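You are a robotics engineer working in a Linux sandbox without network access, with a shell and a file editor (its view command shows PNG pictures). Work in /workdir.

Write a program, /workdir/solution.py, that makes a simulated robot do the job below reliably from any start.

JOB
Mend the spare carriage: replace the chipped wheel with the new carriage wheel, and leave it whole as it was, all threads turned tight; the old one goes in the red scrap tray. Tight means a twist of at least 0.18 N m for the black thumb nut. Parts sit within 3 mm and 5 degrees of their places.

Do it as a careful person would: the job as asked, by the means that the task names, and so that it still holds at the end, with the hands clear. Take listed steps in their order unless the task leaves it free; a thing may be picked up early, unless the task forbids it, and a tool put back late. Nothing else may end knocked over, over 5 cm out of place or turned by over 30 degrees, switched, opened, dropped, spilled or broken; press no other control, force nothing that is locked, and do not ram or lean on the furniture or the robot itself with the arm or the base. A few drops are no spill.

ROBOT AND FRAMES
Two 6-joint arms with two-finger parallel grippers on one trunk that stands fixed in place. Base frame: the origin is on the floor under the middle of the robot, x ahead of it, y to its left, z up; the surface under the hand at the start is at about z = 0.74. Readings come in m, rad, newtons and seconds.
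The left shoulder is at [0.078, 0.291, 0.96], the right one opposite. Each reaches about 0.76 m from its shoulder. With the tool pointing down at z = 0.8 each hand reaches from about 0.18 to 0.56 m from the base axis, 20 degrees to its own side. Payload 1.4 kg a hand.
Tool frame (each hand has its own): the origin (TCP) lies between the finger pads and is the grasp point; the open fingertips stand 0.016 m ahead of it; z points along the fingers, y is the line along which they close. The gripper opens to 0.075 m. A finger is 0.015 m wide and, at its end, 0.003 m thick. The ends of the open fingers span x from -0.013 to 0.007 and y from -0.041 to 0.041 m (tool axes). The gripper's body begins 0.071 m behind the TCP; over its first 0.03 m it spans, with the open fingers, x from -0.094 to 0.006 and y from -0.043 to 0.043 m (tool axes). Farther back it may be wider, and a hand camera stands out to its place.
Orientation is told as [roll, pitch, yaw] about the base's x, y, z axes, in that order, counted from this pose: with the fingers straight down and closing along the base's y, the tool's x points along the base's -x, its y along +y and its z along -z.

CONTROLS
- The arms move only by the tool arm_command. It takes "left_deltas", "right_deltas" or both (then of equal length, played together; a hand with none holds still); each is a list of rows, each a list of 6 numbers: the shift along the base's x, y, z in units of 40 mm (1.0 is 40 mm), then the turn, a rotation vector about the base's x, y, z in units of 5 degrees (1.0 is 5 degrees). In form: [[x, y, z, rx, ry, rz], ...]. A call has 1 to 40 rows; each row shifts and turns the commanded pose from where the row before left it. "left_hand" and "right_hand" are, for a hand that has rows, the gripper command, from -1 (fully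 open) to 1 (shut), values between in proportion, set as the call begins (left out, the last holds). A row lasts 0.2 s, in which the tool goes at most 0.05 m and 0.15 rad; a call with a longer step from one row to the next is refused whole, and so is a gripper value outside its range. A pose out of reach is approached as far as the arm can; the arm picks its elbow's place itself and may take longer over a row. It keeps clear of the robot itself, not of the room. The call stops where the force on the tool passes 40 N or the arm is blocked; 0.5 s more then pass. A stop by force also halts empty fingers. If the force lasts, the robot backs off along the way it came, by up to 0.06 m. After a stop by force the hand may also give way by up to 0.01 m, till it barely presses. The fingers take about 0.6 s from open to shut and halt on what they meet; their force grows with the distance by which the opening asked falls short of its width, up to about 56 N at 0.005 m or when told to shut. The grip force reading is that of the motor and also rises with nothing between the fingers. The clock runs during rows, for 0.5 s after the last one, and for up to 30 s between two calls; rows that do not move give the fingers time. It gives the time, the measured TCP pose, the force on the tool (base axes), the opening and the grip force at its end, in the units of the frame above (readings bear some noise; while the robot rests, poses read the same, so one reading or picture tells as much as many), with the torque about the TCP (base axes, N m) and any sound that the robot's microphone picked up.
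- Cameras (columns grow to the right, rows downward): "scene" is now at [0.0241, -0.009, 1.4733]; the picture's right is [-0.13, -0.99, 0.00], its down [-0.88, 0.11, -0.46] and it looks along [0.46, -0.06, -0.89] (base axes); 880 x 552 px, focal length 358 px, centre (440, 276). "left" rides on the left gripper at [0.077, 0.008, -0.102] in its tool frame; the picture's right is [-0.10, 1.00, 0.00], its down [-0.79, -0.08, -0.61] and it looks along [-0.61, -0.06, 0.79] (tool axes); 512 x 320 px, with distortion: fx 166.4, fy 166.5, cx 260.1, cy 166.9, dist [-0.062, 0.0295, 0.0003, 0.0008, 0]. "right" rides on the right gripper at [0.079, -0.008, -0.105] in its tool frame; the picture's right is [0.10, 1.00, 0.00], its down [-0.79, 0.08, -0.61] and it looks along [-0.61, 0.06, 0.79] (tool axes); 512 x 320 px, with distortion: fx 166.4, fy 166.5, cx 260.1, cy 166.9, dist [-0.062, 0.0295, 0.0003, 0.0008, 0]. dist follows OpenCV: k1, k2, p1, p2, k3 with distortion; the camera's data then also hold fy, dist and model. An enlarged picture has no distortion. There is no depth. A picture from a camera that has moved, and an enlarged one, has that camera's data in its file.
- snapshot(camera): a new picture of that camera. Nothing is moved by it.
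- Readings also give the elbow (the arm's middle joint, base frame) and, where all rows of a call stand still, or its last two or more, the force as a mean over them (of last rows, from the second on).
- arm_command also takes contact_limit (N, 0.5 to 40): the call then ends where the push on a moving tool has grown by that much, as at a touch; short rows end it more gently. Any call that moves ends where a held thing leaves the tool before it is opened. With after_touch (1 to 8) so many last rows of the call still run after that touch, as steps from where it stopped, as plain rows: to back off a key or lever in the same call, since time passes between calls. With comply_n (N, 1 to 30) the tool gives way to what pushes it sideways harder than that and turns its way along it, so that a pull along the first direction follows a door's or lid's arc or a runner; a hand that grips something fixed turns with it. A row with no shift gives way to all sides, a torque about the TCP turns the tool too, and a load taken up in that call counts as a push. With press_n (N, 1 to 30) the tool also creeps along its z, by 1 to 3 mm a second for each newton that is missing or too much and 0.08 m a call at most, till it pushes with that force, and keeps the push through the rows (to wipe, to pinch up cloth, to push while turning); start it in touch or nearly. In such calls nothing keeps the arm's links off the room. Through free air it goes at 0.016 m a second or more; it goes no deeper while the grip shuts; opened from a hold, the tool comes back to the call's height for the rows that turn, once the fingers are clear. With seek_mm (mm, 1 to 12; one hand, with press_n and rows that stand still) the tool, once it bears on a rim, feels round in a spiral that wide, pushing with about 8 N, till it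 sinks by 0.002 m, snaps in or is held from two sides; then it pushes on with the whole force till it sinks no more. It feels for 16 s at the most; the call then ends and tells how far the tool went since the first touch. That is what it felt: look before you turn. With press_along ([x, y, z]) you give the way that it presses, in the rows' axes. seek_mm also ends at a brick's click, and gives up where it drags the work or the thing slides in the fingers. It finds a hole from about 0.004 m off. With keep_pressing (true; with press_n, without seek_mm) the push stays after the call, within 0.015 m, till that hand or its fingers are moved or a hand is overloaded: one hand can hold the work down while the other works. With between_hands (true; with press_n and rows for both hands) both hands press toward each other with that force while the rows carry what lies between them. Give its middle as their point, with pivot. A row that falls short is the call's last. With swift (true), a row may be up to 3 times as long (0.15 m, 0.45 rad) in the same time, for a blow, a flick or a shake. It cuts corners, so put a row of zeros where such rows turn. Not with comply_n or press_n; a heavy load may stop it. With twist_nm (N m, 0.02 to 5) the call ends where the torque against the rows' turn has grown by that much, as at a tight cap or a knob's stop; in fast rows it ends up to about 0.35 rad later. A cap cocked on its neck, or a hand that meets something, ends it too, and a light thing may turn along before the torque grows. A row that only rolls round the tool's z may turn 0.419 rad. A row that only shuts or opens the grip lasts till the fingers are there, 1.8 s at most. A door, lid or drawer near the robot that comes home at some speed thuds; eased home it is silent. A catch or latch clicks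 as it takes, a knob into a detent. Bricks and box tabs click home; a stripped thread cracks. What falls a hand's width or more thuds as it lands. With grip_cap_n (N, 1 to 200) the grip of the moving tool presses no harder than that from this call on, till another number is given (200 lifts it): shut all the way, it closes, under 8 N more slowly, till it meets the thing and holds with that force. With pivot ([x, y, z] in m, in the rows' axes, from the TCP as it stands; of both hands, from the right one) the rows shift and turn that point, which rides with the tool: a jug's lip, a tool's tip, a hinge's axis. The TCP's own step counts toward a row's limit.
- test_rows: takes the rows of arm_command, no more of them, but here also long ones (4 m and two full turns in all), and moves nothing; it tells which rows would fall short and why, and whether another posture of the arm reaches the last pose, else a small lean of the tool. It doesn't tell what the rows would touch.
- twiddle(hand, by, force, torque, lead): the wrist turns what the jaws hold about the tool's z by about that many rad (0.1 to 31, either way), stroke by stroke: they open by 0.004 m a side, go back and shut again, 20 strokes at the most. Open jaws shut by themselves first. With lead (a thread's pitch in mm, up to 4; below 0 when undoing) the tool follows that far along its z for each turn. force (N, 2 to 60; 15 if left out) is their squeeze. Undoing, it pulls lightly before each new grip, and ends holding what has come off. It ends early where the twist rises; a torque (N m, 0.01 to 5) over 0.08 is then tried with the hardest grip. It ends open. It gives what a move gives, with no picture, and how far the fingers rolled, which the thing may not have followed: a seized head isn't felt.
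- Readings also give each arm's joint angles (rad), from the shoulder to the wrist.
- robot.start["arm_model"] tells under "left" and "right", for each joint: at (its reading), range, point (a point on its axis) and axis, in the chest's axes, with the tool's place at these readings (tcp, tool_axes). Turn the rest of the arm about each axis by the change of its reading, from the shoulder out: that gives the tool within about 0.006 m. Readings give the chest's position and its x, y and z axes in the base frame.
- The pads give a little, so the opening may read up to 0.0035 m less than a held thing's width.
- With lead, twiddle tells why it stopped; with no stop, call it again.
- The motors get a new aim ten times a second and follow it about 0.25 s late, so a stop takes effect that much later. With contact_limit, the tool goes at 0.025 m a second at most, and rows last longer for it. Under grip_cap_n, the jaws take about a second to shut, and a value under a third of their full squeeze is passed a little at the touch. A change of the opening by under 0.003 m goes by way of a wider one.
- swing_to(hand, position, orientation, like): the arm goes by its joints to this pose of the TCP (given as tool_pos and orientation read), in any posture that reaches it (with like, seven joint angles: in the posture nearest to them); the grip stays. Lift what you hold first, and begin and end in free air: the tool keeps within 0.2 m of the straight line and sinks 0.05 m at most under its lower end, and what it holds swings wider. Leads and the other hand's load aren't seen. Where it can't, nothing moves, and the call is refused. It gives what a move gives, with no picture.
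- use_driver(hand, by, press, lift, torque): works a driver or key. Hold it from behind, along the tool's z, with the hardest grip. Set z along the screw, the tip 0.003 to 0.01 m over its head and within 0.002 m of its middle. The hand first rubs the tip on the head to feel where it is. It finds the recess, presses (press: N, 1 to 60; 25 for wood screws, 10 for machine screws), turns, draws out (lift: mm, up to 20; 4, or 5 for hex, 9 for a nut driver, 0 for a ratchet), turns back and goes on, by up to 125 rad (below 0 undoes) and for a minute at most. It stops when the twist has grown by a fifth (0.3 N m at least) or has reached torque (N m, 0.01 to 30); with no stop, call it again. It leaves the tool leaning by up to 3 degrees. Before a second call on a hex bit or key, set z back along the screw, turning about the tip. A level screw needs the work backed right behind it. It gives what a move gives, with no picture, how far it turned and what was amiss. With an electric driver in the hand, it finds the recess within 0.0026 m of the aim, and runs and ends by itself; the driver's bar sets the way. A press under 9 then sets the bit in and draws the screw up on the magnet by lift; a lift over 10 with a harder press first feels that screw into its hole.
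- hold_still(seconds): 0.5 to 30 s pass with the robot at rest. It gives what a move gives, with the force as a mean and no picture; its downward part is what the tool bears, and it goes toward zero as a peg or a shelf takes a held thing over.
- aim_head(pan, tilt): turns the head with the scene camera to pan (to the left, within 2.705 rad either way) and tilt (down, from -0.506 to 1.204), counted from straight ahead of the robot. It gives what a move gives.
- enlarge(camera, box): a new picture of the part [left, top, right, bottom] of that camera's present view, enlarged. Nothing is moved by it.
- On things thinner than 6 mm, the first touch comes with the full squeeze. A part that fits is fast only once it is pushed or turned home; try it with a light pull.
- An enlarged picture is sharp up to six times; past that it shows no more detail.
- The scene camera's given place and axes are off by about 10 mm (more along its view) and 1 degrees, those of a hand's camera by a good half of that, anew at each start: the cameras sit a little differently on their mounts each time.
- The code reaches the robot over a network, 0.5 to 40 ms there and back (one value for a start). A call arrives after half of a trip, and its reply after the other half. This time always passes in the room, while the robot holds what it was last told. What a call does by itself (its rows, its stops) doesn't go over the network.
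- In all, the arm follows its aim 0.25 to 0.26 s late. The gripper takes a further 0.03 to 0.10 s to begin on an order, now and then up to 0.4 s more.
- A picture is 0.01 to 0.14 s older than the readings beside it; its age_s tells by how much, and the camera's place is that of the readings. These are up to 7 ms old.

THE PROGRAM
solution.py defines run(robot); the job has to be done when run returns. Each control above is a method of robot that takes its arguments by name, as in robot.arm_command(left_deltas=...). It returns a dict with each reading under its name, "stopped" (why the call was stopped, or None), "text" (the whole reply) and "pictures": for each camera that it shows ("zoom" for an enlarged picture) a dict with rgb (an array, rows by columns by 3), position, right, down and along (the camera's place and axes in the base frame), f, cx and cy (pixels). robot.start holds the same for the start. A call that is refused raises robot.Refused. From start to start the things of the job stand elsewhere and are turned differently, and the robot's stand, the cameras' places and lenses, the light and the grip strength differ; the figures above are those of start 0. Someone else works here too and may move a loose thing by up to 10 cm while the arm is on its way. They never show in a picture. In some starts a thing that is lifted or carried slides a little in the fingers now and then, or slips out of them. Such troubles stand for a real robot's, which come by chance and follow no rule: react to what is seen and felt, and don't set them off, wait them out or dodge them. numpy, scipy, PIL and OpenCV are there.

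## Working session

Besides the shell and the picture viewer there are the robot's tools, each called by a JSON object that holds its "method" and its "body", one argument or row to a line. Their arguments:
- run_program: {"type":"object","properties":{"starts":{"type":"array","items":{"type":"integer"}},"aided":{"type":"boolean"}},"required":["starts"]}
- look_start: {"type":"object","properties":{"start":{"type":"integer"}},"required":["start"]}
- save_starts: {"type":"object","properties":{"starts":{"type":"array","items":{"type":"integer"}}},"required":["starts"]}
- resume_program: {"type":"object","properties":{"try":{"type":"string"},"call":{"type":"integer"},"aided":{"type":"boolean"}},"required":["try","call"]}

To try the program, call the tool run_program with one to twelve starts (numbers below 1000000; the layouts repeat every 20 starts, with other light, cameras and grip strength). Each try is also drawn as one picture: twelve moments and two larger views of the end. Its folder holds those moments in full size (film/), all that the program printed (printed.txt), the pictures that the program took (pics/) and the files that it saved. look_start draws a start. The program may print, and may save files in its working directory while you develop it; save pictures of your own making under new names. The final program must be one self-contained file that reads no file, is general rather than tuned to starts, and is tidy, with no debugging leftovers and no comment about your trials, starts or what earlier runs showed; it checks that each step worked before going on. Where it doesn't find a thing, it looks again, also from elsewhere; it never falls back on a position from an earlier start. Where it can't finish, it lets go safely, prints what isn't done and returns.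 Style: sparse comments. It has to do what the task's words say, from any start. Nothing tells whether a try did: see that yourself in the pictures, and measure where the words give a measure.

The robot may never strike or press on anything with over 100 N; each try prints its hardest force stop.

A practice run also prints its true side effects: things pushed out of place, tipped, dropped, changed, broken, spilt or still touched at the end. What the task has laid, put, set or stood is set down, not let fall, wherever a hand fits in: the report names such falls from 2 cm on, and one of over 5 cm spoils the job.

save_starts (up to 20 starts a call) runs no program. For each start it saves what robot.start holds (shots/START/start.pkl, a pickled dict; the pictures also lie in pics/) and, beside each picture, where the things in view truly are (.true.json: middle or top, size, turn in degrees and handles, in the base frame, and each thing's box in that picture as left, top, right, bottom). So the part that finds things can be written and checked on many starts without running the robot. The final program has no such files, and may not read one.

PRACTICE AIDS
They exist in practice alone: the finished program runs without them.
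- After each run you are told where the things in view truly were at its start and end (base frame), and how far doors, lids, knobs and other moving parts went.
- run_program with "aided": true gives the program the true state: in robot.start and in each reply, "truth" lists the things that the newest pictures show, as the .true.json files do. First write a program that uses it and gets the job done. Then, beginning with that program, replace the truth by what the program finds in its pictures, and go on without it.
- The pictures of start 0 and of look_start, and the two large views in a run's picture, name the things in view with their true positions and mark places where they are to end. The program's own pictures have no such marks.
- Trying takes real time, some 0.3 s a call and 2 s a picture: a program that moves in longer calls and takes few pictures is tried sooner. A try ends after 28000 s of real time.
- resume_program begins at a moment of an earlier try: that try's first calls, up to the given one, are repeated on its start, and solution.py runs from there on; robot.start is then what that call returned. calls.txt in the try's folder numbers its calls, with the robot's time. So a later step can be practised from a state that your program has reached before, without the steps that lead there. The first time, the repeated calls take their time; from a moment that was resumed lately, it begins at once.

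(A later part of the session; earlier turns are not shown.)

```bash
cd /workdir && wc -l src/*.py && cat src/a_base.py src/b_vision.py src/c_arm.py
```

```text
   79 src/a_base.py
  231 src/b_vision.py
  243 src/c_arm.py
  160 src/d_things.py
  100 src/e_bench.py
   92 src/f_plan.py
  110 src/g_wrench.py
  302 src/h_job.py
 1317 total
"""Mend the spare carriage: take it apart, swap the chipped wheel, and build it up again."""
from contextlib import suppress

import cv2
import numpy as np
from scipy.optimize import least_squares
from scipy.spatial.transform import Rotation

MM = 1e-3
TABLE = 0.74
UP = np.array([0.0, 0.0, 1.0])
FINGERS_DOWN = np.diag([-1.0, 1.0, -1.0])


class Failed(Exception):
    """The job can't go on."""


class Upset(Exception):
    """A step went wrong and can be tried again."""


def pose(R=None, p=(0, 0, 0)):
    T = np.eye(4)
    T[:3, 3] = p
    if R is not None:
        T[:3, :3] = R
    return T


def inv(T):
    return pose(T[:3, :3].T, -T[:3, :3].T @ T[:3, 3])


def apply(T, X):
    return np.asarray(X) @ T[:3, :3].T + T[:3, 3]


def turn(w):
    return Rotation.from_rotvec(w).as_matrix()


def rotvec(R):
    return Rotation.from_matrix(R).as_rotvec()


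def step(v):
    return pose(turn(v[3:]), v[:3])


def between(A, B):
    """Shift and turn that lead from pose A to pose B, in their common axes."""
    return np.r_[B[:3, 3] - A[:3, 3], rotvec(B[:3, :3] @ A[:3, :3].T)]


def moved(T, shift=(0, 0, 0), w=(0, 0, 0)):
    return pose(turn(w) @ T[:3, :3], T[:3, 3] + shift)


def heading(v):
    return np.arctan2(v[1], v[0])


def tilt(T):
    return np.arccos(np.clip(T[2, 2], -1, 1))


def spun(angle, p=(0, 0, 0)):
    return pose(turn(UP * angle), p)


def apart(A, B):
    return np.linalg.norm(A[:2, 3] - B[:2, 3])


def attitude(yaw, lean):
    return Rotation.from_euler('yz', [-lean, yaw]).as_matrix() @ FINGERS_DOWN


class Solid:
    """Upright prism with rounded corners, in mm.

    edges names the contours to match: t(op), o(utline of the top), b(ottom), s(ides).
    sign is 1 where the solid is darker than what lies behind it, -1 where lighter.
    """

    def __init__(self, x, y, hx, hy, r, z0, z1, edges='obs', sign=0):
        self.edges, self.sign, self.z, self.hides = edges, sign, np.array([z0, z1]) * MM, z1 > z0
        self.centre, self.core, self.radius = np.array([x, y]) * MM, np.array([hx - r, hy - r]) * MM, r * MM
        arc, *flat = int(np.clip(r * 0.9, 4, 14)), int((hx - r) / 1.5), int((hy - r) / 1.5)
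        points, normals = [], []
        for k, (sx, sy) in enumerate(((1, 1), (-1, 1), (-1, -1), (1, -1))):
            corner = np.array([x + sx * (hx - r), y + sy * (hy - r)])
            for a in (k + (np.arange(arc) + 0.5) / arc) * np.pi / 2:
                normals.append(np.array([np.cos(a), np.sin(a)]))
                points.append(corner + r * normals[-1])
            n = np.array(((0, 1), (-1, 0), (0, -1), (1, 0))[k])
            length, count = 2 * ((hx, hy)[k % 2] - r), flat[k % 2]
            for i in range(count):
                normals.append(n)
                points.append(corner + r * n + np.array([-n[1], n[0]]) * length * (i + 0.5) / count)
        self.P, self.N = np.array(points) * MM, np.array(normals, float)
        new = np.abs(self.N - np.roll(self.N, 1, 0)).sum(1) > 1e-6
        walls = np.c_[self.N, np.zeros(len(new)), (self.N * self.P).sum(1)][new]
        self.planes = np.vstack([walls, [0, 0, 1, self.z[1]], [0, 0, -1, -self.z[0]]])

    def samples(self, eye):
        facing = ((eye[:2] - self.P) * self.N).sum(1)
        along = np.c_[-self.N[:, 1], self.N[:, 0], 0 * facing]
        over, under = eye[2] > self.z[1], eye[2] < self.z[0]
        top = ((facing < 0) == over) & ('o' in self.edges) | ('t' in self.edges and over)
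        bottom = ((facing < 0) == under) & ('b' in self.edges)
        X = [np.c_[self.P, 0 * facing + z][m] for z, m in zip(self.z, (bottom, top))]
        D = [along[bottom] * (-1 if under else 1), along[top] * (1 if over else -1)]
        n = int((self.z[1] - self.z[0]) / 0.002 + 0.3)
        if 's' in self.edges and n:
            after = np.roll(facing, -1)
            for i in np.nonzero(facing * after < 0)[0]:
                p = self.P[i] + (np.roll(self.P, -1, 0)[i] - self.P[i]) * facing[i] / (facing[i] - after[i])
                X.append(np.c_[np.tile(p, (n, 1)), np.linspace(*self.z, 2 * n + 1)[1::2]])
                D.append(np.tile(UP * np.sign(facing[i]), (n, 1)))
        return np.vstack(X), np.vstack(D)

    def covers(self, eye, X):
        rate = (X - eye) @ self.planes[:, :3].T + 1e-12
        t = (self.planes[:, 3] + 0.0005 - self.planes[:, :3] @ eye) / rate
        enter, leave = np.where(rate < 0, t, 0).max(1), np.where(rate > 0, t, 9).min(1)
        return (enter < leave) & ((1 - enter) * np.linalg.norm(X - eye, axis=1) > 0.0025)

    def distance(self, X):
        """How far points lie outside the solid, seen from above."""
        return np.linalg.norm(np.maximum(np.abs(X[..., :2] - self.centre) - self.core, 0), axis=-1) - self.radius


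def disc(x, y, r, z0, z1, edges='obs', sign=0):
    return Solid(x, y, r, r, r, z0, z1, edges, sign)


class Line:
    hides, sign = False, 1

    def __init__(self, a, b):
        length = np.linalg.norm(b - a)
        self.X = np.linspace(a, b, int(np.clip(length / 0.0006, 3, 24)) + 2)[1:-1]
        self.D = np.tile((b - a) / length, (len(self.X), 1))

    def samples(self, eye):
        return self.X, self.D


def outline(model, eye):
    found = [s.samples(eye) for s in model]
    X, D = (np.vstack(a) for a in zip(*found))
    owner = np.repeat(np.arange(len(model)), [len(x) for x, _ in found])
    seen = np.ones(len(X), bool)
    for k, s in enumerate(model):
        if s.hides:
            seen &= ~s.covers(eye, X) | (owner == k)
    return X[seen], D[seen], np.array([s.sign for s in model])[owner[seen]]


class View:
    """A picture without distortion. Poses named T lead from a model's frame to the camera's."""

    def __init__(self, picture):
        self.rgb = np.asarray(picture['rgb'])
        self.f, self.c = picture['f'], np.array([picture['cx'], picture['cy']]) - 0.5
        self.img = cv2.GaussianBlur(self.rgb.astype(np.float32), (0, 0), 0.8)
        self.size = np.array(self.rgb.shape[1::-1])
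        self.mask = np.zeros(self.rgb.shape[:2], np.uint8)
        self.pose = camera_pose(picture)
        self.blockers, self.channels = [], None

    def pixel(self, Y):
        return self.c + self.f * Y[..., :2] / np.maximum(Y[..., 2:], 1e-3)

    def hide(self, Y, grow=2):
        hull = cv2.convexHull(np.clip(self.pixel(Y), -9000, 9000).round().astype(np.int32))
        cv2.fillConvexPoly(self.mask, hull, 1)
        cv2.polylines(self.mask, [hull], True, 1, 2 * grow + 1)

    def block(self, thing):
        self.blockers += [(solid, inv(self.pose) @ thing.pose) for solid in thing.model if solid.hides]

    def colour(self, u):
        u = np.atleast_2d(u).astype(np.float32)
        return cv2.remap(self.img, u[..., 0], u[..., 1], cv2.INTER_LINEAR, borderMode=cv2.BORDER_REPLICATE)

    def tints(self, X):
        """Red, green and blue at points of the room, as shares of the picture's median; nan where unseen."""
        u = self.pixel(apply(inv(self.pose), X))
        k = np.clip(u.round(), 0, self.size - 1).astype(int)
        seen = (np.abs(u - k) < 1).all(-1) & (self.mask[k[..., 1], k[..., 0]] == 0)
        return np.where(seen, np.moveaxis(self.img[k[..., 1], k[..., 0]], -1, 0) / np.median(self.img[::4, ::4]), np.nan)

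    def edges(self, model, T, margin=3):
        X, D, sign = outline(model, inv(T)[:3, 3])
        Y = apply(T, X)
        u = self.pixel(Y)
        d = self.pixel(apply(T, X + 1e-4 * D)) - u
        d /= np.linalg.norm(d, axis=1)[:, None] + 1e-12
        k = np.clip(u, 0, self.size - 1).astype(int)
        ok = (Y[:, 2] > 0.02) & (u > margin).all(1) & (u < self.size - 1 - margin).all(1)
        ok &= self.mask[k[:, 1], k[:, 0]] == 0
        for solid, place in self.blockers:
            back = inv(place)
            ok &= ~solid.covers(back[:3, 3], apply(back, Y))
        return X[ok], u[ok], np.c_[-d[:, 1], d[:, 0]][ok], sign[ok]

    def search(self, u, n, sign, reach):
        """Offset along n to the likeliest edge near each pixel u, and that edge's weight."""
        t = np.arange(-reach - 1.5, reach + 1.51, 0.5)
        side = np.c_[-n[:, 1], n[:, 0]]
        profile = sum(self.colour((u + k * side)[:, None] + n[:, None] * t[:, None]) for k in (-1.2, 0, 1.2)) / 3
        slope = profile[:, 2:] - profile[:, :-2]
        size = np.sqrt((slope ** 2).mean(2) + 2 * slope.var(2)) * (sign[:, None] * slope.sum(2) >= 0)
        a, b, c, t = size[:, :-2], size[:, 1:-1], size[:, 2:], t[2:-2]
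        score = np.sqrt(b) * np.exp(-0.75 * (t / reach) ** 2) * ((b >= a) & (b > c))
        best = np.arange(len(u)), score.argmax(1)
        a, b, c = a[best], b[best], c[best]
        offset = t[best[1]] + 0.5 * np.clip(0.5 * (a - c) / np.minimum(a - 2 * b + c, -1e-6), -1, 1)
        return offset, np.clip((b - 1.2) / 4, 0, 1) * (score[best] > 0)

    def match(self, model, T, reach):
        X, u, n, sign = self.edges(model, T)
        if not len(X):
            return np.zeros((0, 6)), np.zeros(0), np.zeros(0)
        Y = apply(T, X)
        g = (np.c_[n, -(n * Y[:, :2]).sum(1) / Y[:, 2]] * self.f / Y[:, 2:]) @ T[:3, :3]
        return (np.c_[g, np.cross(X, g)], *self.search(u, n, sign, reach))

    def edge_maps(self):
        if self.channels is None:
            log = np.log(cv2.GaussianBlur(self.img, (0, 0), 0.9) + 15)
            gx, gy = (cv2.Sobel(log, -1, *d) / 8 for d in ((1, 0), (0, 1)))
            xx, xy, yy, sx, sy = (a.mean(2) for a in (gx * gx, gx * gy, gy * gy, gx, gy))
            maps = []
            for a in np.arange(16) * np.pi / 8:
                c, s = np.float32(np.cos(a)), np.float32(np.sin(a))
                across = np.abs(c * c * xx + 2 * c * s * xy + s * s * yy)
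                m = np.clip((np.sqrt(across) - 1.5 * np.sqrt(np.abs(xx + yy - across))) / 0.04, 0, 1)
                m, rising = (m * 255).astype(np.uint8), c * sx + s * sy > 0
                maps.append([cv2.dilate(x, np.ones((5, 5))) for x in (m, m * rising, m * ~rising)])
            self.channels = np.pad(np.array(maps), ((0, 0), (0, 0), (1, 1), (1, 1)), constant_values=50)
        return self.channels

    def scan(self, model, guesses, reach, keep=3):
        """Slide each guessed outline over the picture; return the poses that cover most edges."""
        maps, shifts, found = self.edge_maps(), 3 * np.arange(-(reach // 3), reach // 3 + 1).astype(int), []
        for T in guesses:
            _, u, n, sign = self.edges(model, T, -reach)
            if len(u) < 12:
                continue
            some = slice(None, None, len(u) // 250 + 1)
            u, n, sign = u[some].round().astype(int), n[some], sign[some]
            way = (np.arctan2(n[:, 1], n[:, 0]) / np.pi * 8).round().astype(int) % 16
            cols = np.clip(u[:, :1] + shifts + 1, 0, self.size[0] + 1)
            rows = np.clip(u[:, 1:] + shifts + 1, 0, self.size[1] + 1)
            score = maps[way[:, None, None], sign[:, None, None], rows[:, :, None], cols[:, None, :]].mean(0)
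            j, i = np.unravel_index(score.argmax(), score.shape)
            a = np.r_[u.mean(0) - self.c, self.f]
            b = a + [shifts[i], shifts[j], 0]
            found.append((score[j, i], pose(turn(np.cross(a, b) / np.linalg.norm(a) / np.linalg.norm(b))) @ T))
        return [T for _, T in sorted(found, key=lambda f: -f[0])[:keep]]


def refine(sights, T, prior, spread, reaches=(8, 6, 4, 3, 2, 2)):
    """Fit one pose to the edges of (view, model) pairs; return it with the share of edges found."""
    W, quality = np.diag(1 / np.asarray(spread, float) ** 2), 0.0
    for reach in reaches:
        J, offset, weight = (np.concatenate(a) for a in zip(*(v.match(m, T, reach) for v, m in sights)))
        if len(offset) < 12:
            return T, 0.0
        change, pull = np.zeros(6), W @ between(np.eye(4), inv(T) @ prior)
        for cut in (2 * reach, reach, 0.6 * reach, max(1.2, 0.4 * reach)):
            w = weight * np.clip(1 - ((offset - J @ change) / cut) ** 2, 0, 1) ** 2
            change = np.linalg.solve((J.T * w) @ J + W, J.T @ (w * offset) + pull)
        T = T @ step(change)
        quality = float((weight * (np.abs(offset - J @ change) < 1.2)).mean())
    return T, quality


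def locate(view, model, prior, spread, reach, guesses=None, keep=3):
    starts = [prior] + view.scan(model, guesses or [prior], reach, keep)
    return max((refine([(view, model)], T, prior, spread) for T in starts), key=lambda fit: fit[1])


def camera_pose(picture):
    axes = np.c_[picture['right'], picture['down'], picture['along']]
    return pose(Rotation.from_matrix(axes).as_matrix(), picture['position'])


def close_up(robot, camera, Y, border=6, most=5.5):
    """Enlarged picture of the points Y, given in the camera's frame."""
    lens = robot.start['pictures'][camera]
    size = np.array(lens['rgb'].shape[1::-1])
    ray = Y[:, :2] / np.maximum(Y[:, 2:], 0.02)
    k1, k2 = lens.get('dist', (0, 0))[:2]
    r2 = np.minimum((ray ** 2).sum(1, keepdims=True), 4)
    u = np.clip(lens['f'] * ray * (1 + k1 * r2 + k2 * r2 ** 2) + [lens['cx'], lens['cy']], 0, size)
    half = size / 2 * np.clip(((np.ptp(u, axis=0) + 2 * border) / size).max(), 1 / most, 1)
    middle = np.clip((u.min(0) + u.max(0)) / 2, half, size - half)
    box = [int(round(a)) for a in np.r_[middle - half, middle + half]]
    return View(robot.enlarge(camera=camera, box=box)['pictures']['zoom'])


def corners(centre, half):
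    return centre + np.array([(a, b, c) for a in (-1, 1) for b in (-1, 1) for c in (-1, 1)]) * half


FINGER = np.array([(6.9, 21.9, -46), (6.5, 7.7, -11.4), (6.5, 2.9, 15.6), (6.5, -0.1, 15.6), (-5.6, -0.1, 14.8),
                   (-24.1, 0.5, -5.35), (-44.85, 1.85, -30)]) * MM
JOINTS = [0, 1, 3, 4, 5, 6]
DRAG = np.array([4, 12, 11, 8, 5, 7]) * 1e-3
STIFFNESS = np.array([80, 80, 80, 10, 10, 10])
SHAKE = np.array([10, 36, -30, 18, 10, 15]) * 1e-3


def finger_points(width, side):
    return (FINGER + [0, width / 2, 0]) * [1, side, 1]


def finger_model(width):
    rims = [finger_points(width, side)[::side] for side in (-1, 1)]
    return [Line(a, b) for rim in rims for a, b in zip(rim, rim[1:])]


def box_points(centre, half):
    axes = [np.linspace(-1, 1, int(h / 0.007) + 2) for h in half]
    X = np.stack(np.meshgrid(*axes), -1).reshape(-1, 3)
    return centre + X[np.abs(X).max(1) == 1] * half


class Arm:
    """One arm, addressed in true poses: its joint errors are learnt from what its camera sees."""

    def __init__(self, robot, hand):
        self.robot, self.hand, self.reading = robot, hand, robot.start
        model = robot.start['arm_model'][hand]
        chest = pose(Rotation.from_matrix(np.array(robot.start['chest axes']).T).as_matrix(),
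                     robot.start['chest position'])
        self.zero, self.limits = np.array(model['at'])[JOINTS], np.array(model['range'])[JOINTS]
        self.points = apply(chest, np.array(model['point'])[JOINTS])
        self.axes = np.array(model['axis'])[JOINTS] @ chest[:3, :3].T
        self.axes /= np.linalg.norm(self.axes, axis=1)[:, None]
        self.home = chest @ pose(Rotation.from_matrix(np.array(model['tool_axes']).T).as_matrix(), model['tcp'])
        self.base = self.points[0]
        self.q = self.aim = self.solve(self.read_pose(), self.zero)
        self.mount = inv(self.read_pose()) @ camera_pose(robot.start['pictures'][hand])
        self.offsets, self.shift, self.fixes = np.zeros(6), np.zeros(3), []
        self.nudge = np.zeros(6)

    def read(self, name):
        return np.array(self.reading[f'{self.hand}_{name}'])

    def read_pose(self):
        R = Rotation.from_euler('xyz', self.read('orientation')).as_matrix()
        return pose(R @ FINGERS_DOWN, self.read('tool_pos'))

    @property
    def width(self):
        return float(self.read('gripper_width'))

    def forward(self, q):
        T, axes, points = np.eye(4), [], []
        turns = turn(self.axes * (q - self.zero)[:, None])
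        for axis, point, R in zip(self.axes, self.points, turns):
            axes.append(T[:3, :3] @ axis)
            points.append(apply(T, point))
            T = T @ pose(R, point - R @ point)
        T = T @ self.home
        return T, np.c_[np.cross(axes, T[:3, 3] - np.array(points)), axes].T

    def solve(self, T, q):
        for _ in range(40):
            now, J = self.forward(q)
            error = between(now, T)
            if np.abs(error).max() < 1e-6:
                return q
            dq = np.linalg.solve(J.T @ J + 1e-6 * np.eye(6), J.T @ error)
            q = q + dq * min(1, 0.3 / np.abs(dq).max())
            q[2] = max(q[2], 0.02)
        return None

    def joints_for(self, T, near=None):
        q = self.solve(moved(T, -self.shift - self.nudge[:3], -self.nudge[3:]),
                       (self.q if near is None else near) + self.offsets)
        return None if q is None else q - self.offsets

    def joints_near(self, T, near):
        """Joints for a pose on the way, drawn in a little where the arm would be too short."""
        for share in np.arange(0, 0.07, 0.01):
            q = self.joints_for(moved(T, (self.base - T[:3, 3]) * [share, share, 0]), near)
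            if q is not None and q[2] > 0.25:
                return q
        raise Upset('a place is out of reach')

    def pose_at(self, q):
        return moved(self.forward(q + self.offsets)[0], self.shift + self.nudge[:3], self.nudge[3:])

    def bend(self, T):
        """The elbow's angle with the tool at this pose; 0 where the arm can't get there."""
        wrist = apply(T @ inv(self.home), self.points[3])
        if np.linalg.norm(wrist - np.r_[self.base[:2], self.points[1, 2]]) > 0.545:
            return 0.0
        q = self.joints_for(T, self.zero)
        inside = q is not None and (q > self.limits[:, 0] + 0.06).all() and (q < self.limits[:, 1] - 0.06).all()
        return q[2] if inside else 0.0

    def hull(self, width):
        """Points on the fingers, the gripper's body and the camera, in the tool's frame."""
        rims = [finger_points(width, side) for side in (-1, 1)]
        fingers = [np.linspace(a, b, 5) for rim in rims for a, b in zip(rim, rim[1:])]
        return np.vstack([*fingers, box_points([-0.044, 0, -0.086], [0.055, 0.048, 0.02]),
                          box_points([-0.044, 0, -0.16], [0.04, 0.04, 0.05]),
                          apply(self.mount, box_points([0, 0, -0.012], [0.032, 0.026, 0.017]))])

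    @property
    def tool(self):
        return self.pose_at(self.q)

    @property
    def camera(self):
        return self.tool @ self.mount

    def learn(self, tool):
        """Take in the true pose of the tool as it stands."""
        self.fixes = self.fixes[-39:] + [(self.q, tool)]
        spread = np.array([0.02, 0.012, 0.012, 0.06, 0.06, 0.06, 0.025, 0.025, 0.01])
        noise = np.array([0.6] * 3 + [3.0] * 3) * 1e-3 * len(self.fixes) ** 0.25

        def misfit(x, q, T):
            return between(moved(self.forward(q + x[:6])[0], x[6:]), T)

        fit = least_squares(lambda y: np.concatenate([y] + [misfit(y * spread, *f) / noise for f in self.fixes]),
                            np.r_[self.offsets, self.shift] / spread, loss='soft_l1', f_scale=3, max_nfev=8)
        x = fit.x * spread
        self.offsets, self.shift = x[:6], x[6:]
        self.nudge = misfit(x, self.q, tool)

    def call(self, name, **options):
        self.reading = getattr(self.robot, name)(**options)
        q = self.read('joint angles')[JOINTS]
        fine = self.solve(self.read_pose(), q)
        self.q = q if fine is None else fine
        return self.reading

    def send(self, path, width=None, **options):
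        """Play a list of joint aims, one for each row."""
        if width is not None:
            options[f'{self.hand}_hand'] = float(np.clip(1 - 2 * width / 0.075, -1, 1))
        for k in range(0, len(path), 40):
            part = [self.aim] + list(path[k:k + 40])
            poses = [self.forward(q)[0] for q in part]
            unit = np.r_[[0.04] * 3, [np.radians(5)] * 3]
            options[f'{self.hand}_deltas'] = [(between(a, b) / unit).tolist() for a, b in zip(poses, poses[1:])]
            reply = self.call('arm_command', **options)
            self.aim = part[-1]
            if reply['stopped'] or 'out of reach' in reply['text']:
                self.aim = self.q
                raise Upset(reply['stopped'] or 'the arm fell short')

    def route(self, goals, pace=0.03, swing=0.11):
        """Joint path along straight lines through the goals, easing in and out."""
        q, here, path = self.q, self.tool, []
        for goal in goals:
            way = between(here, goal)
            n = int(np.ceil(max(np.linalg.norm(way[:3]) / pace, np.linalg.norm(way[3:]) / swing, 1e-6)))
            for s in np.clip((np.arange(n + 1) + 0.5) / n, 0, 1):
                q = self.joints_near(moved(here, s * way[:3], s * way[3:]), q)
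                path.append(q)
            here = goal
        return path

    def led(self, path):
        """The same path, with each joint aimed ahead by what its friction holds it back."""
        lead, out = np.clip(self.aim - self.q, -DRAG, DRAG), []
        for a, b in zip([self.q] + path, path):
            lead = np.clip(lead + 4 * (b - a), -DRAG, DRAG)
            out.append(b + lead)
        return out

    def pressing(self, path, force):
        """The aims that lead the tool along a path while it pushes straight down."""
        return [q - self.forward(q)[1][2] * force / STIFFNESS for q in self.led(path)]

    @staticmethod
    def shaken(q):
        """A dying shake frees the joints from friction and leaves them at q."""
        return [q + SHAKE * a * (-1) ** k for k, a in enumerate(np.linspace(1, 0.25, 8))] + [q]

    def move(self, *goals, width=None, pace=0.03):
        self.send(self.led(self.route(goals, pace)), width)

    def settle(self, goal, within=0.001, tries=3):
        """Go to a pose in free air, precisely."""
        for _ in range(tries):
            path = self.route([goal])
            self.send(path[:-1] + self.shaken(path[-1]))
            miss = np.linalg.norm(between(self.tool, goal)[:3] * [1, 1, 0.7])
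            self.aim = self.aim + (self.q - self.aim) * (0.8 if miss > 0.006 else 0.5)
            if miss < within:
                break

    def land(self, goal, tries=3):
        """Come down to a pose, pushing a little where friction holds the arm up; return the height left."""
        self.move(goal, pace=0.005)
        for _ in range(tries):
            miss = between(self.tool, goal)[:3]
            if miss[2] < -0.001:
                self.send([self.aim + (self.joints_for(goal) - self.q) * min(1, 0.003 / np.linalg.norm(miss))])
        return self.tool[2, 3] - goal[2, 3]

    def grip(self, width, rows=3, **options):
        self.send([self.aim] * rows, width, **options)

    def let_go(self, width):
        self.send([self.q])
        self.grip(width)

    def stand_aside(self):
        side = np.sign(self.base[1])
        self.move(pose(attitude(0.85 * side, 0), [0.2, 0.46 * side, 1.0]))

    def picture(self, points, border=6, most=5.5):
        view = close_up(self.robot, self.hand, apply(inv(self.camera), points), border, most)
        view.pose = self.camera
        for side in (-1, 1):
            rim = apply(inv(self.mount), finger_points(self.width, side))
            root = apply(inv(self.mount), [(x, side * (self.width / 2 + y), -0.06)
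                                           for x in (0.007, -0.07) for y in (0.002, 0.026)])
            view.hide(rim[1:6])
            view.hide(np.vstack([rim[[0, 1, 5, 6]], root]))
        view.hide(apply(inv(self.mount), corners([-0.044, 0, -0.068], [0.05, 0.06, 0.008])))
        return view

    def find_mount(self):
        """Measure where the camera sits on the hand, from the outline of the fingers."""
        sights, prior = [], inv(self.mount)
        for width in (0.075, 0.03):
            self.grip(width)
            tips = np.vstack([finger_points(0.075, side)[1:6] for side in (-1, 1)] + [[0, 0, -0.03]])
            sights.append((close_up(self.robot, self.hand, apply(prior, tips), 24), finger_model(self.width)))
        guesses = [moved(prior, np.array([x, y, z]) * MM) for x in (-7, 0, 7) for y in (-7, 0, 7)
                   for z in (-18, -12, -6, 0, 6, 12, 18)]
        starts = [T for view, model in sights for T in view.scan(model, guesses, 36)]
        T, quality = max((refine(sights, T, prior, [0.004] * 3 + [0.003] * 3, (12, 8, 6, 4, 3, 2, 2)) for T in starts),
                         key=lambda fit: fit[1])
        if quality > 0.75:
            self.mount = inv(T)
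        return quality > 0.75
```

```bash
cd /workdir && cat src/d_things.py src/e_bench.py
```

```text
PINS = [(58 * a, 36 * b) for a in (-1, 1) for b in (-1, 1)]
STUDS = [(-50, 0), (50, 0)]
BASE = ([Solid(0, 0, 94.9, 65, 8, 0, 17.6, 't'), Solid(0, 0, 69.6, 45.7, 8, 17.6, 25.4, 'ob', 1)]
        + [disc(84 * a, 54 * b, r, 18.5, 18.5, 't', sign)
           for a in (-1, 1) for b in (-1, 1) for r, sign in ((3.5, 0), (1.3, 1))]
        + [disc(*p, 4, 25, 54, '') for p in PINS]
        + [disc(*p, r, 25, top, '') for p in STUDS for r, top in ((4, 70), (7, 46))])
CELL = 0.004
GRID = np.dstack([*np.mgrid[0.16:0.84:CELL, -0.36:0.66:CELL], np.full((170, 255), TABLE)])


def dark(r, g, b):
    return (r + g + b < 2.2) & (r < 1.25 * b + 0.02) & (b < 1.5 * r + 0.02)


def blue(r, g, b):
    return (b > 1.4 * r) & (b > 1.15 * g)


def brass(r, g, b):
    return (r > 1.8 * b) & (g > 1.5 * b)


def rust(r, g, b):
    return (r > 1.8 * b) & (r > 1.35 * g) & (g > 1.15 * b)


def red(r, g, b):
    return (r > 1.8 * g) & (r > 1.8 * b)


class Thing:
    """Something on the table, with its frame's origin in the middle of its underside.

    half: half its size; mark: radius and height of a ring that shows its tint (both in mm).
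    width, low: what the jaws close on, and how high over the underside their tips stay.
    """
    turns = (0,)

    def __init__(self, seat=None):
        self.seat, self.seated, self.pose = seat, seat is not None, None
        self.model = self.shape(0, 0, 0)

    def box(self, place, margin=0.0):
        return apply(place, corners(UP * self.half[2] * MM, np.array(self.half) * MM + margin))

    def shows(self, view, place):
        r, z = self.mark
        tints = view.tints(apply(place, [np.array([r * np.cos(a), r * np.sin(a), z]) * MM for a in range(44)]))
        return self.tint(*tints).sum() > 0.35 * np.isfinite(tints[0]).sum()

    def fit(self, view, guess, spread=0.01):
        """The pose near a guess at which a close picture shows this thing, or None."""
        prior = inv(view.pose) @ guess
        guesses = [moved(prior @ spun(a), prior[:3, 3] * k) for k in (-0.08, -0.04, 0, 0.04, 0.08)
                   for a in ((0,) if len(self.turns) == 1 else (-0.12, 0, 0.12))]
        reach = min(view.f * 0.013 / abs(prior[2, 3]), 90)
        T, quality = locate(view, self.model, prior, [spread] * 3 + [0.003, 0.003, 0.2], reach, guesses)
        tilted = refine([(view, self.model)], T, prior, [spread] * 3 + [0.2] * 3, (14, 10, 8, 6, 4, 3, 2, 2))
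        if tilted[1] > quality + 0.12:
            T, quality = tilted
        dbg('   fit', self.name, round(quality, 2), between(guess, view.pose @ T) * 1000, self.shows(view, view.pose @ T))
        return view.pose @ T if quality > 0.6 else None

    def spot(self, view, ground=GRID, spread=(0.02, 0.02, 0.004, 0.005, 0.005, 1)):
        """Places where a wide picture shows such a thing, with their quality, the best first."""
        mask = self.tint(*view.tints(ground + UP * self.mark[1] * MM)).astype(np.float32)
        size = max(self.mark[0], 7) * MM / CELL
        score = cv2.GaussianBlur(mask, (0, 0), 0.8 * size) - cv2.GaussianBlur(mask, (0, 0), 2 * size)
        peaks = (score == cv2.dilate(score, np.ones((7, 7)))) & (score > max(0.08, 0.35 * score.max()))
        found = []
        for p in ground[peaks][np.argsort(-score[peaks])][:20 if len(self.turns) == 1 else 8]:
            guesses = [inv(view.pose) @ spun(a, p) for a in self.turns]
            reach = view.f * (0.012 + 2 * spread[2]) / guesses[0][2, 3]
            T, quality = locate(view, self.model, guesses[0], spread, reach, guesses)
            if quality > 0.5 and self.shows(view, view.pose @ T):
                found.append((view.pose @ T, quality))
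        return sorted(found, key=lambda fit: -fit[1])


class Nut(Thing):
    name, half, mark, tint = 'thumb nut', (14, 14, 8.5), (10, 12), staticmethod(dark)
    width, low, hover = 0.0265, 0.003, 0.022

    @staticmethod
    def shape(x, y, z):
        return [disc(x, y, 13.1, z, z + 3, 'b', 1), disc(x, y, 13.9, z + 3, z + 15, 'os', 1)]


class Collar(Thing):
    name, half, mark, tint = 'collar', (11, 11, 4.5), (8, 9), staticmethod(brass)
    width, low, hover = 0.021, 0.002, 0.028

    @staticmethod
    def shape(x, y, z):
        return [disc(x, y, 11, z, z + 9), disc(x, y, 4.45, z + 9, z + 9, 't')]


class Wheel(Thing):
    name, half, mark, tint = 'new wheel', (19.5, 19.5, 7), (13, 14), staticmethod(dark)
    width, low, hover = 0.0375, 0.002, 0.031

    @staticmethod
    def shape(x, y, z):
        return [disc(x, y, 19.4, z + 2, z + 12.1, 'ob'), disc(x, y, 8, z + 14, z + 14, 't')]


class ChippedWheel(Wheel):
    name, mark, tint = 'chipped wheel', (6.3, 14), staticmethod(rust)


class Cover(Thing):
    name, half, mark, tint = 'cover plate', (68, 45, 15), (5, 28.8), staticmethod(blue)
    width, low, hover = 0.0156, 0.009, 0.034
    turns = np.radians([0, 15, 30, 45, 60, 75, 90, -75, -60, -45, -30, -15])

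    @staticmethod
    def shape(x, y, z):
        return ([Solid(x, y, 67.9, 44.85, 8, z, z + 6, 'ob'), Solid(x, y, 13.7, 7.76, 2, z + 6, z + 28.8)]
                + [disc(x + a, y + b, 5.1, z + 6, z + 6, 't', 1) for a, b in PINS])


class Tray(Thing):
    name, half, mark, tint, turns = 'scrap tray', (55, 65, 15), (35, 15), staticmethod(red), Cover.turns
    walls = ([Solid(0, 0, 55, 65, 9, 0, 4)] + [Solid(53 * a, 0, 2, 63, 2, 0, 30) for a in (-1, 1)]
             + [Solid(0, 63 * a, 53, 2, 2, 0, 30) for a in (-1, 1)])

    @staticmethod
    def shape(x, y, z):
        return [Solid(x, y, 54.2, 64.2, 9, z + 2, z + 29.2)]

    def holds(self, part):
        return (np.abs((inv(self.pose) @ part.pose)[:3, 3]) < [0.04, 0.05, 0.02]).all()


class Carriage(Thing):
    name, half, mark, tint, turns = 'carriage', (95, 65, 25), (5, 75.8), staticmethod(blue), Cover.turns

    def __init__(self):
        self.nuts, self.collars = [Nut((*p, 62)) for p in STUDS], [Collar((*p, 53)) for p in STUDS]
        self.cover, self.wheels = Cover((0, 0, 47)), [Wheel((*p, 32)) for p in PINS]
        self.parts = [*self.nuts, *self.collars, self.cover, *self.wheels]
        super().__init__()

    def shape(self, *_):
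        return BASE + [solid for part in self.parts if part.seated for solid in part.shape(*part.seat)]

    def seat_of(self, part):
        return self.pose @ pose(p=np.array(part.seat) * MM)

    def seats(self, part, rise=0.002):
        if part.seat is None:
            return False
        seat = self.seat_of(part)
        return apart(seat, part.pose) < 0.003 and -0.003 < part.pose[2, 3] - seat[2, 3] < rise and tilt(part.pose) < 0.07

    def under(self, place):
        return BASE[0].distance((inv(self.pose) @ place)[:3, 3]) < 0


DECK = Solid(-100, 0, 290, 470, 20, 0, 100)


class Bench:
    """What stands where on the table."""

    def __init__(self, robot, arm):
        self.robot, self.arm, self.head_error = robot, arm, np.eye(4)
        self.carriage, self.spare, self.tray = Carriage(), Wheel(), Tray()
        self.carriage.parts.append(self.spare)
        self.room, self.clutter, self.blocked = None, None, []

    def views(self):
        for pan, nod, half in ((0.25, 1.03, 0.68), (0.75, 1.1, 0.5), (0.15, 1.1, 0.4), (-0.25, 0.95, 0.5)):
            self.robot.aim_head(pan=pan, tilt=nod)
            view = close_up(self.robot, 'scene', np.array([[-half, 0, 1], [half, 0, 1]]))
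            view.pose = self.head_error @ view.pose
            yield view

    def survey(self):
        carriage = self.carriage
        for view in self.views():
            if carriage.pose is None and not self.find_carriage(view):
                continue
            for thing in (self.spare, self.tray):
                if thing.pose is None:
                    thing.pose = next((place for place, quality in thing.spot(view)
                                       if quality > 0.8 and apart(place, carriage.pose) > 0.08), None)
            if self.room is None:
                self.chart(view)
            if self.spare.pose is not None and self.tray.pose is not None:
                return
        raise Failed('the ' + next(t.name for t in (carriage, self.spare, self.tray) if t.pose is None) + ' was not found')

    def find_carriage(self, view):
        found = self.carriage.spot(view, spread=(0.03, 0.03, 0.015, 0.015, 0.015, 1))
        if not found or found[0][1] < 0.68:
            return False
        seen = found[0][0]
        if seen[:2, 0] @ (seen[:2, 3] - self.arm.base[:2]) < 0:
            seen = seen @ spun(np.pi)
        self.carriage.pose = spun(heading(seen[:, 0]), [*seen[:2, 3], TABLE])
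        self.head_error = self.carriage.pose @ inv(seen)
        view.pose = self.head_error @ view.pose
        for part in self.carriage.parts:
            if part.seated:
                part.pose = self.carriage.seat_of(part)
        return True

    def chart(self, view):
        """Map the bare table round the carriage, and what else lies on it."""
        shades = cv2.GaussianBlur(np.log(np.dstack(view.tints(GRID)) + 0.1), (0, 0), 0.7)
        plain = cv2.morphologyEx(np.nan_to_num(shades), cv2.MORPH_GRADIENT, np.ones((3, 3))).max(2) < 0.11
        plain &= np.isfinite(shades[..., 0])
        patches = cv2.connectedComponents(plain.astype(np.uint8), connectivity=4)[1]
        off = [thing.model[0].distance(apply(inv(thing.pose), GRID))
               for thing in (self.carriage, self.spare, self.tray) if thing.pose is not None]
        bare = patches == np.bincount(patches[plain & (np.abs(off[0] - 0.04) < 0.025)], minlength=1).argmax()
        self.room = cv2.distanceTransform(bare.astype(np.uint8), cv2.DIST_L2, 5) * CELL
        self.clutter = cv2.distanceTransform((~bare & (np.min(off, 0) > 0.025)).astype(np.uint8), cv2.DIST_L2, 5) * CELL

    def in_clutter(self, X):
        cell = np.clip(((X - GRID[0, 0])[..., :2] / CELL).round().astype(int), 0, np.array(GRID.shape[:2]) - 1)
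        return self.clutter[cell[..., 0], cell[..., 1]]

    def candidates(self, thing, view):
        """Places where a wide picture may show a thing that has strayed."""
        ground = np.dstack([GRID[..., :2], self.heights(GRID, thing, 1000)])
        twins = [part.pose for part in self.carriage.parts if part.tint is thing.tint and part is not thing]
        places = [place for place, _ in thing.spot(view, ground)
                  if self.in_clutter(place[:3, 3]) < 0.015 and all(apart(place, twin) > 0.015 for twin in twins)]
        return [place @ spun(np.pi * (place[:, 0] @ thing.pose[:, 0] < 0)) for place in places[:2]]

    def heights(self, X, without=None, slope=3):
        """Height of what stands at or near each point, with a sloping skirt round every solid."""
        top = TABLE + 0.016 * (self.in_clutter(X) > 0) * (slope < 10)
        fixed = [(self.carriage.pose, BASE)] + [(self.tray.pose, Tray.walls)] * (without is not self.tray)
        if slope < 10:
            fixed.append((pose(p=self.arm.shift + UP * TABLE), [DECK]))
        for place, solids in fixed + [(part.pose, part.model) for part in self.carriage.parts if part is not without]:
            local = apply(inv(place), X)
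            for solid in solids:
                if solid.hides:
                    top = np.maximum(top, place[2, 3] + solid.z[1] - slope * np.maximum(solid.distance(local) - 0.002, 0))
        return top

    def berth(self, part):
        """A free place on the table, in easy reach, to put a part down."""
        carriage, cover = self.carriage, self.carriage.cover
        taken = [(thing.pose, thing) for thing in (*carriage.parts, self.tray) if thing is not part] + self.blocked
        if cover.seated and part is not cover:
            taken.append((self.berth(cover), cover))
        room = np.min([self.room] + [thing.model[0].distance(apply(inv(place), GRID)) for place, thing in taken], 0)
        lack = np.maximum((0.095 if part is cover else 0.047) - room, 0)
        stretch = np.abs(np.linalg.norm(GRID[..., :2] - self.arm.base[:2], axis=-1) - 0.36)
        cost = (20 * lack + 3 * np.maximum(stretch - 0.06, 0) + 3 * np.maximum(0.37 - GRID[..., 0], 0)
                + 0.5 * np.linalg.norm(GRID - carriage.pose[:3, 3], axis=-1) + 0.5 * np.abs(GRID[..., 1] - self.arm.base[1]))
        return pose(carriage.pose[:3, :3], GRID.reshape(-1, 3)[cost.argmin()])
```

```bash
cd /workdir && cat src/f_plan.py src/g_wrench.py
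```

```text
CRUISE = TABLE + 0.13


def hold_for(part, lean):
    """Pose of a part in the frame of a tool that grips it with this lean."""
    R = attitude(0, lean)
    p = -R @ [0, 0, 0.008]
    p[2] = part.low - (FINGER[3:5] @ R[2]).min()
    return inv(pose(R, p))


class Planner:
    """Chooses tool poses that the arm reaches and that keep the hand clear of things."""

    def __init__(self, arm, bench):
        self.arm, self.bench, self.shunned = arm, bench, []

    def outward(self, place):
        return heading(place[:3, 3] - self.arm.base)

    def first_best(self, tools, costs, least=0.45, ease=0.02):
        costs = costs + [sum(0.01 * (np.abs(between(T, S)) < [0.015] * 3 + [0.2] * 3).all() for S in self.shunned)
                         for T in tools]
        best = np.inf, None
        for k in np.argsort(costs):
            if costs[k] > min(best[0], 0.06):
                break
            bend = self.arm.bend(tools[k])
            cost = costs[k] + ease * max(0, 1 - bend)
            if bend > least and cost < best[0] and self.arm.bend(moved(tools[k], UP * 0.04)) > least - 0.1:
                best = cost, tools[k]
        return best

    def tool_at(self, part, place, hold):
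        """Cost and pose of the best way round to have the part at this place."""
        spins = [0] if isinstance(part, Cover) else self.outward(place) - heading(place[:, 0]) + np.arange(-8, 9) * 0.24
        tools = np.array([place @ spun(a) @ inv(hold) for a in spins])
        X = np.array([apply(T, self.arm.hull(part.width + 0.016)) for T in tools])
        crowding = np.maximum((self.bench.heights(X, part) - X[..., 2]).max(1), 0)
        return self.first_best(tools, 2 * crowding + 0.001 * (spins - np.mean(spins)) ** 2)

    def hold_between(self, part, *places):
        """The best hold for a part that has to be at all these places; None where none suits."""
        best = 0.06, None
        for lean in sorted(np.arange(-0.52, 0.7, 0.06), key=lambda a: abs(a - 0.21)):
            cost, hold = 0.02 * (lean - 0.2) ** 2, hold_for(part, lean)
            for place in places:
                if cost < best[0]:
                    cost += self.tool_at(part, place, hold)[0]
            if cost < best[0]:
                best = cost, hold
        return best[1]

    def tool_in_tray(self, part, hold):
        """The tool pose that brings the part lowest in the tray; far off, that takes a tilt."""
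        tray = self.bench.tray.pose
        rim = np.vstack([np.c_[part.model[0].P, np.full(len(part.model[0].P), z)] for z in (0, 0.012)])
        middle = apply(hold, UP * part.half[2] * MM)
        hull = np.vstack([self.arm.hull(part.width + 0.008), apply(hold, rim)]) - middle
        hull = hull[hull[:, 2] > -0.16]
        spots = apply(tray, [(x, y, 0) for x in (-0.016, 0, 0.016) for y in (-0.025, 0, 0.025)])
        ways = [(lean, roll) for lean in np.arange(0.2, 1, 0.06) for roll in np.arange(-5, 6) * 0.38]
        turns = np.array([attitude(self.outward(tray), lean) @ turn(UP * roll) for lean, roll in ways])
        X = (hull @ turns.transpose(0, 2, 1))[:, None] + spots[:, None]
        lift = (self.bench.heights(X, part) - X[..., 2]).max(2)
        tools = [pose(R, p + UP * z - R @ middle) for R, lifts in zip(turns, lift) for p, z in zip(spots, lifts)]
        costs = lift + 0.1 * np.linalg.norm(spots - tray[:3, 3], axis=1)
        return self.first_best(tools, costs.ravel(), 0.35, 0.008)[1]

    def viewpoint(self, place, swing=0.0):
        for lean in (0.25, 0.4, 0.55, 0.7, 0.85, 0.0):
            R = attitude(self.outward(place) + swing, lean)
            T = pose(R, np.r_[place[:2, 3], TABLE] - R[:, 2] * 0.16 / np.cos(lean))
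            if self.arm.bend(T) > 0.7:
                return T
        return None

    def over(self, T):
        """The pose at cruising height over T, drawn in where the arm is too short."""
        top = moved(T, UP * max(0, CRUISE - T[2, 3]))
        drawn_in = (moved(top, turn(UP * self.outward(T)) @ [-d, 0, 0]) for d in np.arange(0, 0.08, 0.01))
        return next((P for P in drawn_in if self.arm.bend(P) > 0.5), top)

    def way_to(self, T):
        arm = self.arm
        if (np.abs(between(arm.tool, T)) < [0.015, 0.015, 1, 0.2, 0.2, 0.3]).all():
            return [T]
        ends = [self.over(arm.tool), self.over(T)]
        middle = (arm.joints_near(ends[0], arm.q) + arm.joints_near(ends[1], arm.zero)) / 2
        return [ends[0], self.over(arm.pose_at(middle)), ends[1], T]


PITCH = 0.00125
THREAD = 0.008
TIGHT = 0.42


class Wrench:
    """Strokes of the hand round a stud. Heights are those of the nut over its seat."""

    def __init__(self, arm, seat, hold):
        self.arm, self.hold = arm, hold
        self.seat = spun(heading(seat[:3, 3] - arm.base), seat[:3, 3])
        self.swing = max((a for a in np.arange(0.6, 1.55, 0.1)
                          if all(arm.bend(self.at(side * a, 0.025)) > 0.65 for side in (-1, 1))), default=0.5)
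        self.lead = PITCH * self.swing / np.pi
        self.strokes = range(int(1.7 * THREAD / self.lead))

    def at(self, angle, height):
        return self.seat @ spun(angle, UP * height) @ inv(self.hold)

    @property
    def place(self):
        return inv(self.seat) @ self.arm.tool @ self.hold

    @property
    def twist(self):
        """The lesser of two measures: the motors' torque, and how far the soft wrist lags."""
        return min(self.arm.read('wrist_torque')[2], 10 * (self.arm.q - self.arm.aim)[5] - 0.08)

    def arc(self, angle, height, rate):
        start, path = heading(self.place[:, 0]), [self.arm.q]
        n = int(abs(angle - start) / rate) + 1
        for s in np.clip((np.arange(n + 1) + 0.5) / n, 0, 1):
            path.append(self.arm.joints_near(self.at(start + s * (angle - start), height), path[-1]))
        return path[1:]

    def swing_back(self, angle, height, within=0.003):
        arm = self.arm
        arm.send([arm.q] * 2 + arm.led(self.arc(angle, height, 0.3)), 0.044, swift=True, grip_cap_n=200)
        if np.abs(self.place[:3, 3] - UP * height).max() > within:
            arm.settle(self.at(angle, height + 0.001), tries=1)
            arm.land(self.at(angle, height + 0.0005))

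    def check_grip(self):
        if abs(self.arm.width - Nut.width) > 0.003:
            raise Upset('the fingers lost the nut')

    def comes_off(self, angle, height, level):
        """After a light pull from that level: where the nut seems to follow, pull on to be sure."""
        if self.place[2, 3] - level > 0.004:
            self.arm.move(self.at(angle, height + 0.023))
            dbg('   pulled', (self.place[2, 3] - level) * 1000, self.arm.read('contact_force'))
            if self.place[2, 3] - level > 0.011:
                return True
            self.arm.move(self.at(angle, height - 0.002), pace=0.006)
        return False

    def undo(self, height):
        arm = self.arm
        for _ in self.strokes:
            self.swing_back(-self.swing, height)
            level, height = self.place[2, 3], min(height + self.lead, THREAD)
            path = self.arc(self.swing, height, 0.24) + self.arc(self.swing, height + 0.014, 0.24)[-1:]
            arm.send([arm.aim] * 3 + arm.led(path), 0, swift=True)
            dbg('   undo', _, round(height * 1000, 1), round((self.place[2, 3] - level) * 1000, 1), self.place[:3, 3] * 1000, arm.width)
            self.check_grip()
            if self.comes_off(self.swing, height, level):
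                return moved(self.at(self.swing, 0), UP * level)
        raise Failed('a nut does not come off')

    def start(self):
        """Turn the held nut into its thread; return whether it has caught."""
        arm = self.arm
        arm.send(arm.pressing(self.arc(-self.swing, THREAD - 0.001, 0.12), 2.5))
        level = self.place[2, 3]
        arm.move(self.at(-self.swing, level + 0.013))
        dbg('   started', round(level * 1000, 1), self.place[:3, 3] * 1000, arm.width)
        self.check_grip()
        return not self.comes_off(-self.swing, level, level)

    def do_up(self, height):
        arm = self.arm
        for _ in self.strokes:
            self.swing_back(self.swing, height)
            height = max(height - self.lead, 0)
            arm.grip(0, 3, grip_cap_n=30)
            try:
                arm.send(arm.led(self.arc(-self.swing, height - 0.001, 0.12)), twist_nm=0.2)
                resists = self.twist > 0.15
            except Upset:
                resists = True
            dbg('   do', _, round(height * 1000, 1), self.place[:3, 3] * 1000, round(heading(self.place[:, 0]), 2), arm.width, arm.read('wrist_torque')[2], round(self.twist, 2))
            self.check_grip()
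            if resists and self.pull_tight(height):
                return
        raise Upset('a nut does not get tight')

    def pull_tight(self, height):
        self.swing_back(0.3, height, 0.0015)
        self.arm.grip(0, 3)
        self.check_grip()
        twists = []
        for angle in np.arange(0.26, -0.6, -0.04):
            self.arm.move(self.at(angle, height))
            twists.append(self.twist)
            if self.twist > TIGHT:
                break
        dbg('   tight', np.array(twists) * 100)
        return twists[-1] > TIGHT or np.median(twists[-10:]) > 0.7 * TIGHT
```

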